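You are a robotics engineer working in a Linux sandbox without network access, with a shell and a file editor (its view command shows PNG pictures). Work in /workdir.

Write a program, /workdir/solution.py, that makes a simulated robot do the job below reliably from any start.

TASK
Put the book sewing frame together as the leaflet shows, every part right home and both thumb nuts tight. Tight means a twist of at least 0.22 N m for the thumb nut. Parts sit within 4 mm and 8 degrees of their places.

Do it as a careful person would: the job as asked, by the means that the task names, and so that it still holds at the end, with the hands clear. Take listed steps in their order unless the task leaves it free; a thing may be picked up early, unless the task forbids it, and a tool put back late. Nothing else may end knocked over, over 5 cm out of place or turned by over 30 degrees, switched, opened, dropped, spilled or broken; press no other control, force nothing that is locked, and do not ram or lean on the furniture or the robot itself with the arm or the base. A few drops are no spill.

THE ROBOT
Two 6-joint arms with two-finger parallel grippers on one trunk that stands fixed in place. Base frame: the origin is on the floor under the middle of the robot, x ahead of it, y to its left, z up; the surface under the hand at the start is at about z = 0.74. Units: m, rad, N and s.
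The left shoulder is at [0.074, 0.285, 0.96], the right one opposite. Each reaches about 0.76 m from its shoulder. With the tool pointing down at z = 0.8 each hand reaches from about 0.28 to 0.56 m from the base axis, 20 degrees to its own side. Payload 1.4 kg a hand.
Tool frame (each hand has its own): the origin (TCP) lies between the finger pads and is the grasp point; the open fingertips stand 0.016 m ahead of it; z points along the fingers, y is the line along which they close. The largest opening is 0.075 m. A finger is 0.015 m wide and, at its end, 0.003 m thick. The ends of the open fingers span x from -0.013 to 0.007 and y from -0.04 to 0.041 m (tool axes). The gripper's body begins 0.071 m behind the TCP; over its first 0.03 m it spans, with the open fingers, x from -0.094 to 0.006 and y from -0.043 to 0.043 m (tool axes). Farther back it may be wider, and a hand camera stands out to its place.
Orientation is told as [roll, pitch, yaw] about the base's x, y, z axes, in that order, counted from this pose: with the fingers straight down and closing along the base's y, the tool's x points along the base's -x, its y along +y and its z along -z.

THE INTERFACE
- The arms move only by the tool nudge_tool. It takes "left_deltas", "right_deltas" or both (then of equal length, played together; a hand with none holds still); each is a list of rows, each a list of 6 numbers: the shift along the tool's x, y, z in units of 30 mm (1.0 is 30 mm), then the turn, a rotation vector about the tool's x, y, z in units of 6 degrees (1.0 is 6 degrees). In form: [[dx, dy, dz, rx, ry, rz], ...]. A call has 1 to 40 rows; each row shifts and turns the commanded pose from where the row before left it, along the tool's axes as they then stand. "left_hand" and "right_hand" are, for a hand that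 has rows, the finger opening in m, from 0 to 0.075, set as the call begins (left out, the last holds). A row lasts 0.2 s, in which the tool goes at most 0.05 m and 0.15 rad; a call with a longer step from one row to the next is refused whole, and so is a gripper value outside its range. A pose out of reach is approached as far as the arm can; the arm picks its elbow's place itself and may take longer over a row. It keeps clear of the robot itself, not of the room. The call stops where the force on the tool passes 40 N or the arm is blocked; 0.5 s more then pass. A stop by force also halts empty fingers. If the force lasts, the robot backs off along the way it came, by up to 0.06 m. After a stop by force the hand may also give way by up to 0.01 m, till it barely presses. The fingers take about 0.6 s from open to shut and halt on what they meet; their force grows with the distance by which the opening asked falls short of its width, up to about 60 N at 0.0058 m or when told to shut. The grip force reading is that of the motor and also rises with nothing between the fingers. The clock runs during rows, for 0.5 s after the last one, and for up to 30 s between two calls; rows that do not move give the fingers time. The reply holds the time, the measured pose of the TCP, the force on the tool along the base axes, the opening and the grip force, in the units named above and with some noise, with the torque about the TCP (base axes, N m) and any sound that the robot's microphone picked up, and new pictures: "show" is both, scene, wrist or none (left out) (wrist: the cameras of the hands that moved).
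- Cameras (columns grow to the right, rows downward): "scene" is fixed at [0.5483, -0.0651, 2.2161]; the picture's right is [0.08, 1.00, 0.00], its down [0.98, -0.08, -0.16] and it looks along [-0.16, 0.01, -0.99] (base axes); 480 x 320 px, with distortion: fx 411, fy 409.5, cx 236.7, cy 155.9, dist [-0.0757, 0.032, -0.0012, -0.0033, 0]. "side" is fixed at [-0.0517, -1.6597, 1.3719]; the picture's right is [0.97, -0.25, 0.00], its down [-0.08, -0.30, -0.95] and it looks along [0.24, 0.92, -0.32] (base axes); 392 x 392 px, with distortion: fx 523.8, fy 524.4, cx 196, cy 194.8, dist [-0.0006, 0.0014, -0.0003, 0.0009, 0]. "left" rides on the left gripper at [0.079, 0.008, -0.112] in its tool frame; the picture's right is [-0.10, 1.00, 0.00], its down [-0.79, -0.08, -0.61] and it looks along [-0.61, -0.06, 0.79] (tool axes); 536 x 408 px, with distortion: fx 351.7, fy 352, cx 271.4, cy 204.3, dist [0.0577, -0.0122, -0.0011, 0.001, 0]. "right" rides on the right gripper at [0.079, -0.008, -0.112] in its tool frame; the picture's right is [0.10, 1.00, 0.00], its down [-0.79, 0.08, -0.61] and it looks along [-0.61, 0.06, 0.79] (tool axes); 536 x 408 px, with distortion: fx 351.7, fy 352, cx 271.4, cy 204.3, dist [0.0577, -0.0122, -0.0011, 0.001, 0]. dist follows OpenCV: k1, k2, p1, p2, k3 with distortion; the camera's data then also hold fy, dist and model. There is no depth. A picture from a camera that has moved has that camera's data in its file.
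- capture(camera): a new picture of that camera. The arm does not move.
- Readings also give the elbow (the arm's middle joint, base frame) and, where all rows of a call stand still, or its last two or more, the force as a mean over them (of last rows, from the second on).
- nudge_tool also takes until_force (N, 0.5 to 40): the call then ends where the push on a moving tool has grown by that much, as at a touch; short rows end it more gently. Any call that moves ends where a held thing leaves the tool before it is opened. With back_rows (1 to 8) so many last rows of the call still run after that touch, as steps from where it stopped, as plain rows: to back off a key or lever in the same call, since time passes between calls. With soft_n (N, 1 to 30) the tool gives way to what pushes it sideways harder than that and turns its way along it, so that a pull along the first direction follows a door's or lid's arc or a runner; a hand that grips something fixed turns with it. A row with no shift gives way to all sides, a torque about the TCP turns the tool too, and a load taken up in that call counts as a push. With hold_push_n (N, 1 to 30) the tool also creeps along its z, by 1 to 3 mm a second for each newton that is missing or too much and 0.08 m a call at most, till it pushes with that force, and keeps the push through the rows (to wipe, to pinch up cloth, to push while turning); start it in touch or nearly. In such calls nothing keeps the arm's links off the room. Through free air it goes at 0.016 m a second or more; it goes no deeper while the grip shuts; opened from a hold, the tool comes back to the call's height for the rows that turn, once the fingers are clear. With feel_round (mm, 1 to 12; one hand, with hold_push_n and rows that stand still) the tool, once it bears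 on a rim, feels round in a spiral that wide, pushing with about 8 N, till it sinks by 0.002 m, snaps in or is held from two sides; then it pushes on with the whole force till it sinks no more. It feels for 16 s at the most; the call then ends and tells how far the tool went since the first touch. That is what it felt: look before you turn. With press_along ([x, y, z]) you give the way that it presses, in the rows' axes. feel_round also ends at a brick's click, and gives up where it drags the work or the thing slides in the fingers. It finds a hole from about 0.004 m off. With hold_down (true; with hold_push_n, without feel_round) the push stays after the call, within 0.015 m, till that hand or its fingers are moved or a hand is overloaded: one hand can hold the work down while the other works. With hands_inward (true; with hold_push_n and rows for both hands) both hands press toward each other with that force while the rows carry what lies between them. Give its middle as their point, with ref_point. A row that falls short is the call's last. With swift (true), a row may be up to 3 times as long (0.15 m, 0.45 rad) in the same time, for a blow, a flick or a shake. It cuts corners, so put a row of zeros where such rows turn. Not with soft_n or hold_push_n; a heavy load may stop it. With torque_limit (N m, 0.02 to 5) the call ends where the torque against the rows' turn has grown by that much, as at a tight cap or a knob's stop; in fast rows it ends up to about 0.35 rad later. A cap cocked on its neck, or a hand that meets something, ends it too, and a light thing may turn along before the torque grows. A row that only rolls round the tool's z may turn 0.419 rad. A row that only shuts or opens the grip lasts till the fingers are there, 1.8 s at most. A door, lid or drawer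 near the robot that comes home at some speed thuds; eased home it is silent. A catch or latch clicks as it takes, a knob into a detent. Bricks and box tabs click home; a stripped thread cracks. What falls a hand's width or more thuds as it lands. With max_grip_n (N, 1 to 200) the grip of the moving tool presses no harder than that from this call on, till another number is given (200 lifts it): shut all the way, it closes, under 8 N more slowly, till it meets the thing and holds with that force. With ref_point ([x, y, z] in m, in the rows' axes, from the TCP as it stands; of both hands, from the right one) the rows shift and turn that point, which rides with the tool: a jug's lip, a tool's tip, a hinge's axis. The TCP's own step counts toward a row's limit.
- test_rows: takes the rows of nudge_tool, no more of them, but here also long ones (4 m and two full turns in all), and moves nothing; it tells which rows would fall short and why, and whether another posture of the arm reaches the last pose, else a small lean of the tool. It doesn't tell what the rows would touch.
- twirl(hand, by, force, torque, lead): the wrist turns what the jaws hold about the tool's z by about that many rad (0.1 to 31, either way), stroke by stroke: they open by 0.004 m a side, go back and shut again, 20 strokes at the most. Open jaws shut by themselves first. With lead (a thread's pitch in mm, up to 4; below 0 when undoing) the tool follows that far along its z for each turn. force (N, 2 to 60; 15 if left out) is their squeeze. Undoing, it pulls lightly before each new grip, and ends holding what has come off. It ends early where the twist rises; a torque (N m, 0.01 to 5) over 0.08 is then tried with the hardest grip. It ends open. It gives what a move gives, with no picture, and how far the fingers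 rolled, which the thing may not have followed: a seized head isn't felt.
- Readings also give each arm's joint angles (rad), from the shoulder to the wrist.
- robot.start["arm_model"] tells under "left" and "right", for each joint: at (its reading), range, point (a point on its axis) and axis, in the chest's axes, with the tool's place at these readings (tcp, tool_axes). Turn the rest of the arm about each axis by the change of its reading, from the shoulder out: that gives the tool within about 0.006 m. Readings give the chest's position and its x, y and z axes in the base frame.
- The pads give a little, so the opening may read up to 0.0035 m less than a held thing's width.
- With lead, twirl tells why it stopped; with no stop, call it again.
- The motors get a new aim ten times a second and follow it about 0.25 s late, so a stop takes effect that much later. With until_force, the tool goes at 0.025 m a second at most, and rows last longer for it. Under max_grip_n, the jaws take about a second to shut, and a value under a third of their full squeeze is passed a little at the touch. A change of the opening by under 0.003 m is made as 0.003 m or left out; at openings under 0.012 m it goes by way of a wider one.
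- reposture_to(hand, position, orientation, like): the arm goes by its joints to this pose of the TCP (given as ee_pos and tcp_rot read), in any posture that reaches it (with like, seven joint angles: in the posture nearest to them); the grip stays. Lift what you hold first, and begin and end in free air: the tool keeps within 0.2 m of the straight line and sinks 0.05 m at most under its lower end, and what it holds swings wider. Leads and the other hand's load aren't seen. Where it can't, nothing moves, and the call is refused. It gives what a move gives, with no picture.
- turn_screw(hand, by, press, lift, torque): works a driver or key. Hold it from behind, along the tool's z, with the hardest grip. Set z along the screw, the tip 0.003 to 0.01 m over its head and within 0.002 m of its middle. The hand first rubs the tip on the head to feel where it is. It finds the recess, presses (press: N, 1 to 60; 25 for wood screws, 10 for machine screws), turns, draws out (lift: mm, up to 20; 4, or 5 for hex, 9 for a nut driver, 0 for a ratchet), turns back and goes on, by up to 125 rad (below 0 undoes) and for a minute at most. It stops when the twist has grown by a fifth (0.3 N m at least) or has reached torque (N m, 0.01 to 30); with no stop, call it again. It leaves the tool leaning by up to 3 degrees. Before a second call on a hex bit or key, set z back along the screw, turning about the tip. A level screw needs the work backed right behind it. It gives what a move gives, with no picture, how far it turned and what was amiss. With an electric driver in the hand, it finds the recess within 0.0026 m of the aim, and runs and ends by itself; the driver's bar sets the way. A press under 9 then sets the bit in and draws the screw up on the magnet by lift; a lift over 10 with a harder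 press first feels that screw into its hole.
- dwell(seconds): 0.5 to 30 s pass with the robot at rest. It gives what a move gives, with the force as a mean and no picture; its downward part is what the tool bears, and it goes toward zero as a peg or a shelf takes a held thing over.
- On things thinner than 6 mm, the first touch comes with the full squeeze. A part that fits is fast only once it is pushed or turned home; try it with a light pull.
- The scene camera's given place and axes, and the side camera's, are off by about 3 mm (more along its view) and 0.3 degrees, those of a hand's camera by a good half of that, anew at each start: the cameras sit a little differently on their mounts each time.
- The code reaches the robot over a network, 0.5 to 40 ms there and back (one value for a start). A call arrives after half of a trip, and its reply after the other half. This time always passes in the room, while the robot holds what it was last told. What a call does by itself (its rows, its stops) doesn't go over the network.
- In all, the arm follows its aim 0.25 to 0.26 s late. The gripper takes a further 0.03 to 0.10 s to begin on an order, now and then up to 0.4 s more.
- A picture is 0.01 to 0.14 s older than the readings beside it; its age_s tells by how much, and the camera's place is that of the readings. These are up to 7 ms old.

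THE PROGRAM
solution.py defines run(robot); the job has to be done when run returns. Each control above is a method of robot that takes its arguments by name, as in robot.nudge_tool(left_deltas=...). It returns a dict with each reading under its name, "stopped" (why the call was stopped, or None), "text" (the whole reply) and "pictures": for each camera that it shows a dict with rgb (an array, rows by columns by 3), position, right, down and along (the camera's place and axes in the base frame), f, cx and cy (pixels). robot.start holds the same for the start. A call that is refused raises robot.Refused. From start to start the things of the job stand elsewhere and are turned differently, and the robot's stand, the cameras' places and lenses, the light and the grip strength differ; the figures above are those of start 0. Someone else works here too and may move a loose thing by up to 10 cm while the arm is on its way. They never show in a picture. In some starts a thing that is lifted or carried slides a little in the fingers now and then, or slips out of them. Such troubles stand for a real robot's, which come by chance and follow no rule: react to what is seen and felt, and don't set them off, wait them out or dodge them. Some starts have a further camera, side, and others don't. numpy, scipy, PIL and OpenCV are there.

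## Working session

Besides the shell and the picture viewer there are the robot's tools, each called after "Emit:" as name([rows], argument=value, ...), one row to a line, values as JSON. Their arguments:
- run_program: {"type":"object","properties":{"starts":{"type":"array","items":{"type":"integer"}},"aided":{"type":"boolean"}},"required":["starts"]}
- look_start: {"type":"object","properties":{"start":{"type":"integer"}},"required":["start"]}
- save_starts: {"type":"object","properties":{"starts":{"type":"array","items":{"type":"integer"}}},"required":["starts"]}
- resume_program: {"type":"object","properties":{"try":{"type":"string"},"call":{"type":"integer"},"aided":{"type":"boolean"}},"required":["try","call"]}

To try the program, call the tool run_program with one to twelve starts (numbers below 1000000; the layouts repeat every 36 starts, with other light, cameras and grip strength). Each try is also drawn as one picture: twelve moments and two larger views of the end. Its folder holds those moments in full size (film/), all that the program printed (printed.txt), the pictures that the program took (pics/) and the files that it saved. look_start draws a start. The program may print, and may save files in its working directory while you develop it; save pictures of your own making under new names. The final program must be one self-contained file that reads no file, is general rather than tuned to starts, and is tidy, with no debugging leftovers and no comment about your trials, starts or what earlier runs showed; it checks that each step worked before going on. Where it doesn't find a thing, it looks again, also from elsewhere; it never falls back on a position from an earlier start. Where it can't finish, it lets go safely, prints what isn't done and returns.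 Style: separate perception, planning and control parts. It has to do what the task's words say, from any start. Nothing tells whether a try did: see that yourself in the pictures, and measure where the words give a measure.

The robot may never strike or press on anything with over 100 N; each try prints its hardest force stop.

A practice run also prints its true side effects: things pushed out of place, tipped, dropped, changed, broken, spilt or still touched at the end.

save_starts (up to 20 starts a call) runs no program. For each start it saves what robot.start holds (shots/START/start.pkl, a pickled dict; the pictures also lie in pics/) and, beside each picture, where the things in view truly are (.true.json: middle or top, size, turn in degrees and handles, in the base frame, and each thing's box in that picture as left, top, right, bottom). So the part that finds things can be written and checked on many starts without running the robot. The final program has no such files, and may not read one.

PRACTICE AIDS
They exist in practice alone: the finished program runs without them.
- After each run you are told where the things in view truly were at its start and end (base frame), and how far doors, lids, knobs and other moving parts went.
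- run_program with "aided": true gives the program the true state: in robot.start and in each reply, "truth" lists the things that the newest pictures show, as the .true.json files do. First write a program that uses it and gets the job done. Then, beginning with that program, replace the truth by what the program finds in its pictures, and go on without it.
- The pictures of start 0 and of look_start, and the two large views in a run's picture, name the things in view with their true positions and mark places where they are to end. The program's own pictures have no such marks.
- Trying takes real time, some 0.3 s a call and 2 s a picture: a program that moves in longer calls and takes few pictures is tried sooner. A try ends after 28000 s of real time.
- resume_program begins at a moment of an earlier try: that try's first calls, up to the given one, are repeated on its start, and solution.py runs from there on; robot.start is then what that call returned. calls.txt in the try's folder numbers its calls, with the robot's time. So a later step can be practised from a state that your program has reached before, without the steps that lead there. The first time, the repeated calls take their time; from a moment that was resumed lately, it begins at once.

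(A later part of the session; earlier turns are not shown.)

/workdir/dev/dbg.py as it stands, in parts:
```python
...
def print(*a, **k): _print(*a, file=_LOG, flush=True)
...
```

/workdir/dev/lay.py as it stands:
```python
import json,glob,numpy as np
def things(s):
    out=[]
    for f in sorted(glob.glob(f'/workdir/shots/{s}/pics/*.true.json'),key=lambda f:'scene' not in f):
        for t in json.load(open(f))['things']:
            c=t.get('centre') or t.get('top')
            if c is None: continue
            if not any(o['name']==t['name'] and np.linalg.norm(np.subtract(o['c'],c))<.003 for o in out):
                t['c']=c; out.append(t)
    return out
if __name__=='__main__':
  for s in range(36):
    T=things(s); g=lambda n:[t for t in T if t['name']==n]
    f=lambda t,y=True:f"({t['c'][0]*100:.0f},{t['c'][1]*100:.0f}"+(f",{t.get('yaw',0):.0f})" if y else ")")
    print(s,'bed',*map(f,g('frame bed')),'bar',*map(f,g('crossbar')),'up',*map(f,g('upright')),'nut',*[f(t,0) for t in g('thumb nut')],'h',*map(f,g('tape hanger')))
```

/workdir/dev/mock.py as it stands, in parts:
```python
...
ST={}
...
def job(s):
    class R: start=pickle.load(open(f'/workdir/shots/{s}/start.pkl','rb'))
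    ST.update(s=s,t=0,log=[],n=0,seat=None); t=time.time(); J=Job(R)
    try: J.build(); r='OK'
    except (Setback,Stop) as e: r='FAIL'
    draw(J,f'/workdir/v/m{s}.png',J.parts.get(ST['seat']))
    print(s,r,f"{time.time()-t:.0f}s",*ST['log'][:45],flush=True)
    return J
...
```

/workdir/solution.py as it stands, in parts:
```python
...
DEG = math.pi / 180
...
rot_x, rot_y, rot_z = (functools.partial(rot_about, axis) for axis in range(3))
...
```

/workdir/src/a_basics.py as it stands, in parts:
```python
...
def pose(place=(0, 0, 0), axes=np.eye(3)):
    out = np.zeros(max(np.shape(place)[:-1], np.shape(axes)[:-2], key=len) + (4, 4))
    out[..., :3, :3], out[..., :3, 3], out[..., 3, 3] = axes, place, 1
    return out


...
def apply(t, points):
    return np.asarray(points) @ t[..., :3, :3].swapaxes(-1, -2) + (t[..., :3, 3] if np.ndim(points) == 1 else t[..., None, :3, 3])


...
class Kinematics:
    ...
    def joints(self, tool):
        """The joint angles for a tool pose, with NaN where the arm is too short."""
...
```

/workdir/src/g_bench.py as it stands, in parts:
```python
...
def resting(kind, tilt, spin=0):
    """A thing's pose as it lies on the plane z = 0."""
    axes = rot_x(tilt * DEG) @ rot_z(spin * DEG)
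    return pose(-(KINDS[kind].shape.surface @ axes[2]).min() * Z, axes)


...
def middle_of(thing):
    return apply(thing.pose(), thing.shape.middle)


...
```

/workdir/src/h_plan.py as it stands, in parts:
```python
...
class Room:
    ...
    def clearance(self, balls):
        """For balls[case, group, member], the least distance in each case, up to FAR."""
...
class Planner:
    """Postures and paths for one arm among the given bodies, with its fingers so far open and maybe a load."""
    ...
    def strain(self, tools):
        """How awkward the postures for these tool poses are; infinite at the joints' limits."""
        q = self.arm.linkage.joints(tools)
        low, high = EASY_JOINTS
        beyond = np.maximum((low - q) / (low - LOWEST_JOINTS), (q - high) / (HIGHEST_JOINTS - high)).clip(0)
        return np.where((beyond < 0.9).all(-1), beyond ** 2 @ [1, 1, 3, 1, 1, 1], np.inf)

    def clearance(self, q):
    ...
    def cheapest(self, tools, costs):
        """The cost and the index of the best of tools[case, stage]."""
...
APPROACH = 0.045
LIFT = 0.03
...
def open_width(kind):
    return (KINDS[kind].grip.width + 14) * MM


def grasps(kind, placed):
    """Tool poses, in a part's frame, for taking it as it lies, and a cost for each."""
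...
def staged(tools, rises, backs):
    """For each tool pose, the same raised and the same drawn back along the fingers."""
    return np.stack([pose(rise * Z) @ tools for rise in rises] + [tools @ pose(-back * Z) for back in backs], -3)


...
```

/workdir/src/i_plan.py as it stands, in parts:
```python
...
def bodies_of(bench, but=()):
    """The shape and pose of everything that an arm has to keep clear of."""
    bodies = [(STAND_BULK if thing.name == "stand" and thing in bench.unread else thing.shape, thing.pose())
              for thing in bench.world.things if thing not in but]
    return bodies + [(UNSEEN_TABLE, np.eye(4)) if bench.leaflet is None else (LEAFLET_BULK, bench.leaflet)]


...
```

View /workdir/v/a.png

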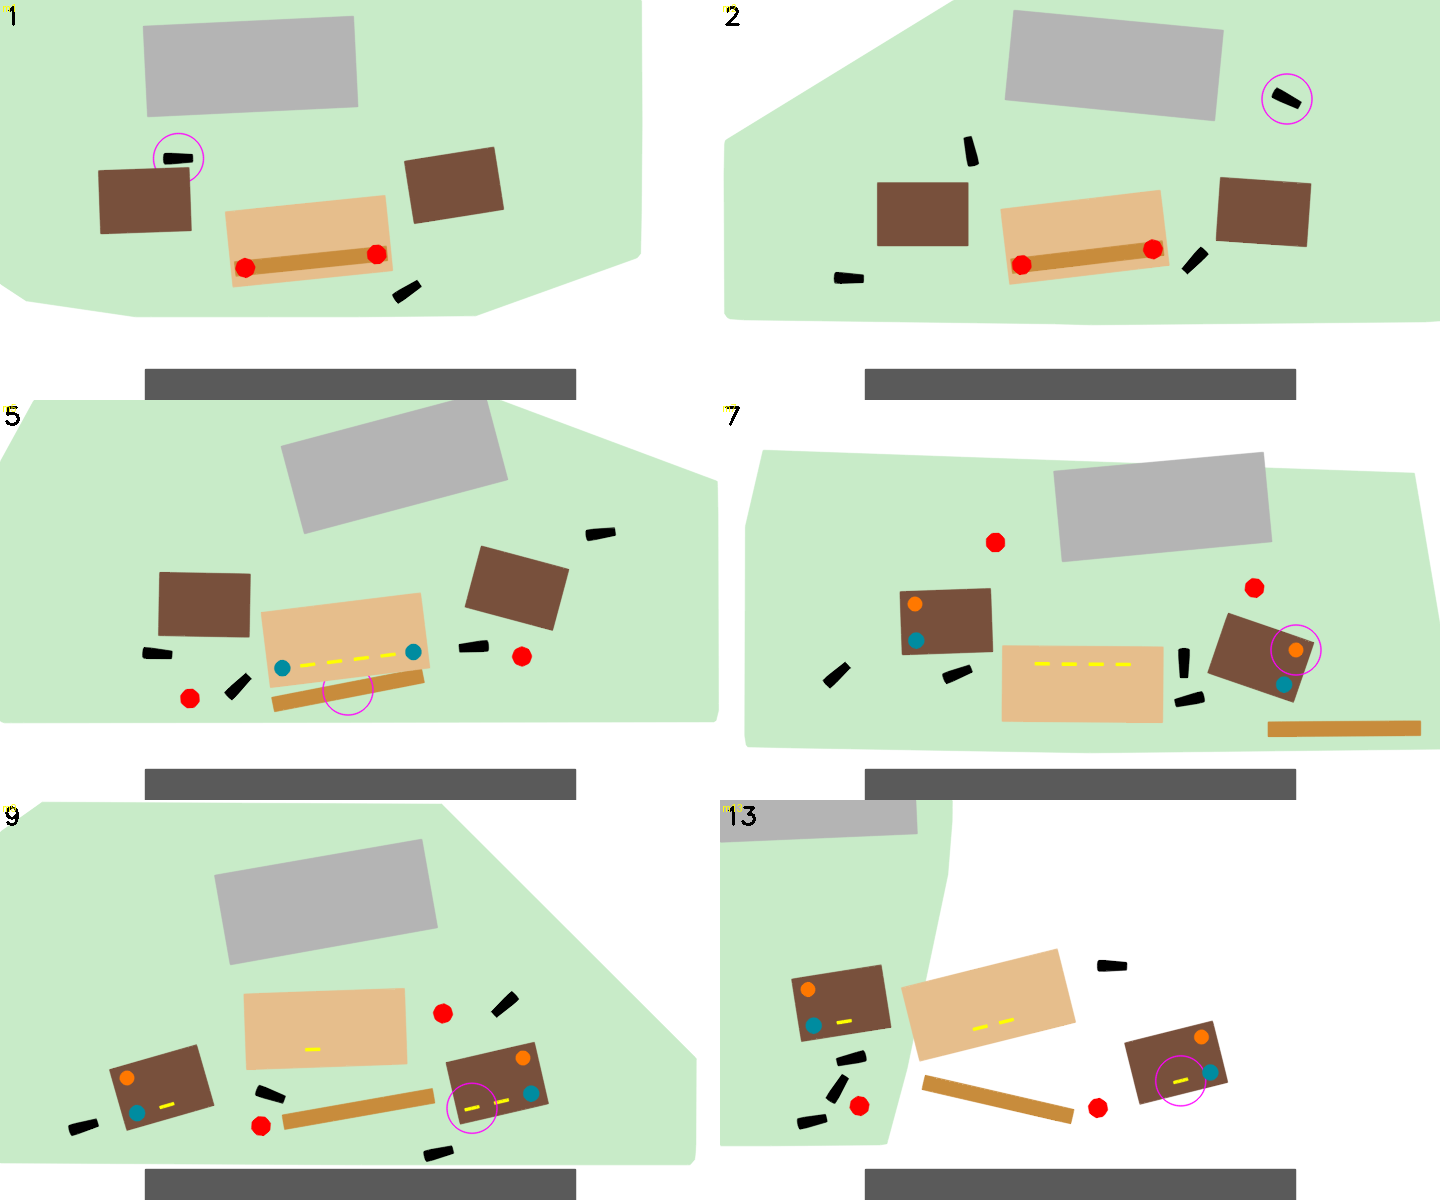

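```bash
cd /workdir; cat > dev/t9.py <<'EOF'
import sys; sys.argv=sys.argv[:1]
exec(open('/workdir/dev/mock.py').read())
def why(J,seat):
    b=J.bench; part=J.parts[seat]; k=part.name; tools,costs=grasps(k,part.pose()); bodies=bodies_of(b,(part,))
    print(k,middle_of(part),len(tools))
    for arm in b.arms.values():
        P=Planner(arm,b.level,bodies,open_width(k)); st=staged(part.pose()@tools,(0,LIFT),(APPROACH/2,APPROACH))
        s=P.strain(st); ok=np.isfinite(s).all(1); print(' ',arm.side,'strain ok by stage',np.isfinite(s).sum(0),ok.sum())
        for i in np.flatnonzero(np.isfinite(s[:,0]))[:14]:
            q=arm.linkage.joints(st[i]); print('    tilt %.2f'%-st[i,0,2,0],q[0],s[i],P.clearance(np.nan_to_num(q))*1e3)
for s in (2,9,13):
    J=job(s); why(J,ST['seat'])
b=J.bench; arm=b.arms['right']; P=Planner(arm,.74,[],open_width('hanger')); r=resting('hanger',79)
for phi in range(0,181,15):
    best=0
    for d in np.arange(.5,.75,.01):
        T=pose([.06+d,-.3,.74],rot_z((phi+90)*DEG))@pose(-apply(r,[0,0,.05])*[1,1,0])@r
        tools,c=grasps('hanger',T); st=staged(T@tools,(0,LIFT),(APPROACH/2,APPROACH))
        if np.isfinite(P.cheapest(st,c)[0]): best=d
    print(phi,round(best,2),end='; ')
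EOF
OMP_NUM_THREADS=1 python dev/t9.py
```

```text
2 FAIL 12s bed [-0.06  0.  ] 0.00 slot [ 0.39 -0.01] haR0.6> haL0.7> crR0.2> anR0.4 anR0.4 anL0.2 anL0.4 upL0.4 upR0.5 ~ coR0.2 coL0.2 crL0.6 nuL0.2 [l 0.0 222] nuR0.2 [r 0.0 222] !!the hanger cannot be taken where it lies
hanger [ 0.7  -0.41  0.75] 66
  left strain ok by stage [0 0 0 0] 0
  right strain ok by stage [0 0 0 0] 0
9 FAIL 13s bed [0. 0.] -0.00 slot [0.4  0.07] haL0.0> haL0.2> anL0.1 !!the anchor cannot be taken where it lies
anchor [ 0.28 -0.22  0.77] 56
  left strain ok by stage [0 0 0 0] 0
  right strain ok by stage [20 20 20 18] 18
    tilt -0.66 [ 0.29  0.98  1.55  1.33 -0.04  0.05] [0.21 0.5  0.6   inf] [ 7.   27.09 23.72 36.96]
    tilt -0.66 [ 0.29  1.    1.55  1.31 -0.04  0.05] [0.15 0.4  0.49  inf] [-2.   22.93 14.92 31.37]
    tilt -0.56 [ 0.29  0.86  1.68  1.2  -0.04  0.06] [0.   0.09 0.1  0.39] [ 7.   27.21 23.82 37.21]
    tilt -0.56 [ 0.29  0.89  1.68  1.18 -0.04  0.06] [0.   0.04 0.05 0.29] [-2.   23.31 16.57 31.21]
    tilt -0.46 [ 0.3   0.75  1.8   1.07 -0.03  0.06] [0.   0.   0.   0.02] [ 7.   27.21 23.88 37.3 ]
    tilt -0.46 [ 0.3   0.77  1.8   1.05 -0.03  0.06] [0. 0. 0. 0.] [-2.   23.48 17.96 31.  ]
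    tilt -0.35 [ 0.3   0.64  1.93  0.94 -0.03  0.07] [0. 0. 0. 0.] [ 7.   27.21 23.86 37.33]
    tilt -0.35 [ 0.3   0.66  1.93  0.91 -0.03  0.07] [0. 0. 0. 0.] [-2.   23.48 19.06 30.82]
    tilt -0.24 [ 0.3   0.53  2.05  0.8  -0.02  0.08] [0. 0. 0. 0.] [ 7.   27.21 23.85 37.29]
    tilt -0.24 [ 0.3   0.55  2.06  0.77 -0.02  0.08] [0. 0. 0. 0.] [-2.   23.48 19.86 30.69]
    tilt -0.12 [ 0.31  0.42  2.17  0.67 -0.01  0.08] [0. 0. 0. 0.] [ 7.   27.32 23.9  37.44]
    tilt -0.12 [ 0.31  0.45  2.18  0.63 -0.01  0.08] [0. 0. 0. 0.] [-2.   23.53 20.34 30.77]
    tilt 0.00 [0.32 0.31 2.29 0.54 0.   0.09] [0. 0. 0. 0.] [ 7.   27.76 24.25 38.28]
    tilt 0.00 [0.32 0.34 2.3  0.5  0.   0.09] [0. 0. 0. 0.] [-2.   23.7  18.42 31.54]
13 FAIL 5s bed [0. 0.] -0.00 slot [0.45 0.17] haL0.5> anL0.2 anL0.4 !!the anchor cannot be taken where it lies
anchor [ 0.34 -0.2   0.77] 56
  left strain ok by stage [0 0 0 0] 0
  right strain ok by stage [22 21 18 18] 18
    tilt -0.56 [ 0.31  1.06  1.28  1.41 -0.04  0.06] [0.67  inf  inf  inf] [-2.87 -5.87 -3.96 -0.7 ]
    tilt -0.56 [ 0.31  1.08  1.28  1.39 -0.04  0.06] [0.58 0.95  inf  inf] [-2.87 -5.53 -3.96 -5.07]
    tilt -0.46 [ 0.31  0.93  1.44  1.25 -0.03  0.06] [0.04 0.22 0.29 0.82] [-1.32 -4.28 -6.   -1.52]
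    tilt -0.46 [ 0.31  0.95  1.44  1.23 -0.03  0.06] [0.02 0.15 0.22 0.68] [-2.   -4.31 -5.22 -3.88]
    tilt -0.35 [ 0.32  0.81  1.59  1.09 -0.03  0.07] [0.   0.   0.   0.05] [-2.48 -5.48 -4.2  -1.39]
    tilt -0.35 [ 0.32  0.83  1.6   1.07 -0.03  0.07] [0.   0.   0.   0.02] [-2.48 -5.48 -4.2  -1.98]
    tilt -0.24 [ 0.32  0.7   1.74  0.94 -0.02  0.07] [0. 0. 0. 0.] [-3.67 -3.61 -5.88 -1.04]
    tilt -0.24 [ 0.32  0.72  1.75  0.91 -0.02  0.07] [0. 0. 0. 0.] [-2.86 -5.86 -5.89 -1.04]
    tilt -0.12 [ 0.33  0.59  1.88  0.78 -0.01  0.08] [0. 0. 0. 0.] [-3.59 -1.52 -2.19  1.26]
    tilt -0.12 [ 0.33  0.61  1.89  0.75 -0.01  0.08] [0. 0. 0. 0.] [-2.   -2.49 -4.53 -0.56]
    tilt 0.00 [ 0.33  0.49  2.02  0.63 -0.    0.09] [0. 0. 0. 0.] [-5.76 -0.29 -0.29  3.84]
    tilt 0.00 [ 0.33  0.51  2.03  0.6  -0.    0.09] [0. 0. 0. 0.] [-5.73 -0.29 -3.55  2.43]
    tilt 0.12 [0.34 0.39 2.15 0.48 0.01 0.09] [0. 0. 0. 0.] [-4.35  4.51  5.29  6.29]
    tilt 0.12 [0.34 0.41 2.17 0.44 0.01 0.09] [0. 0. 0. 0.] [-5.09  3.93  3.72  6.29]
0 0.68; 15 0.67; 30 0.66; 45 0.63; 60 0.59; 75 0.6; 90 0.58; 105 0.59; 120 0.63; 135 0.63; 150 0.66; 165 0.67; 180 0.68; 
```

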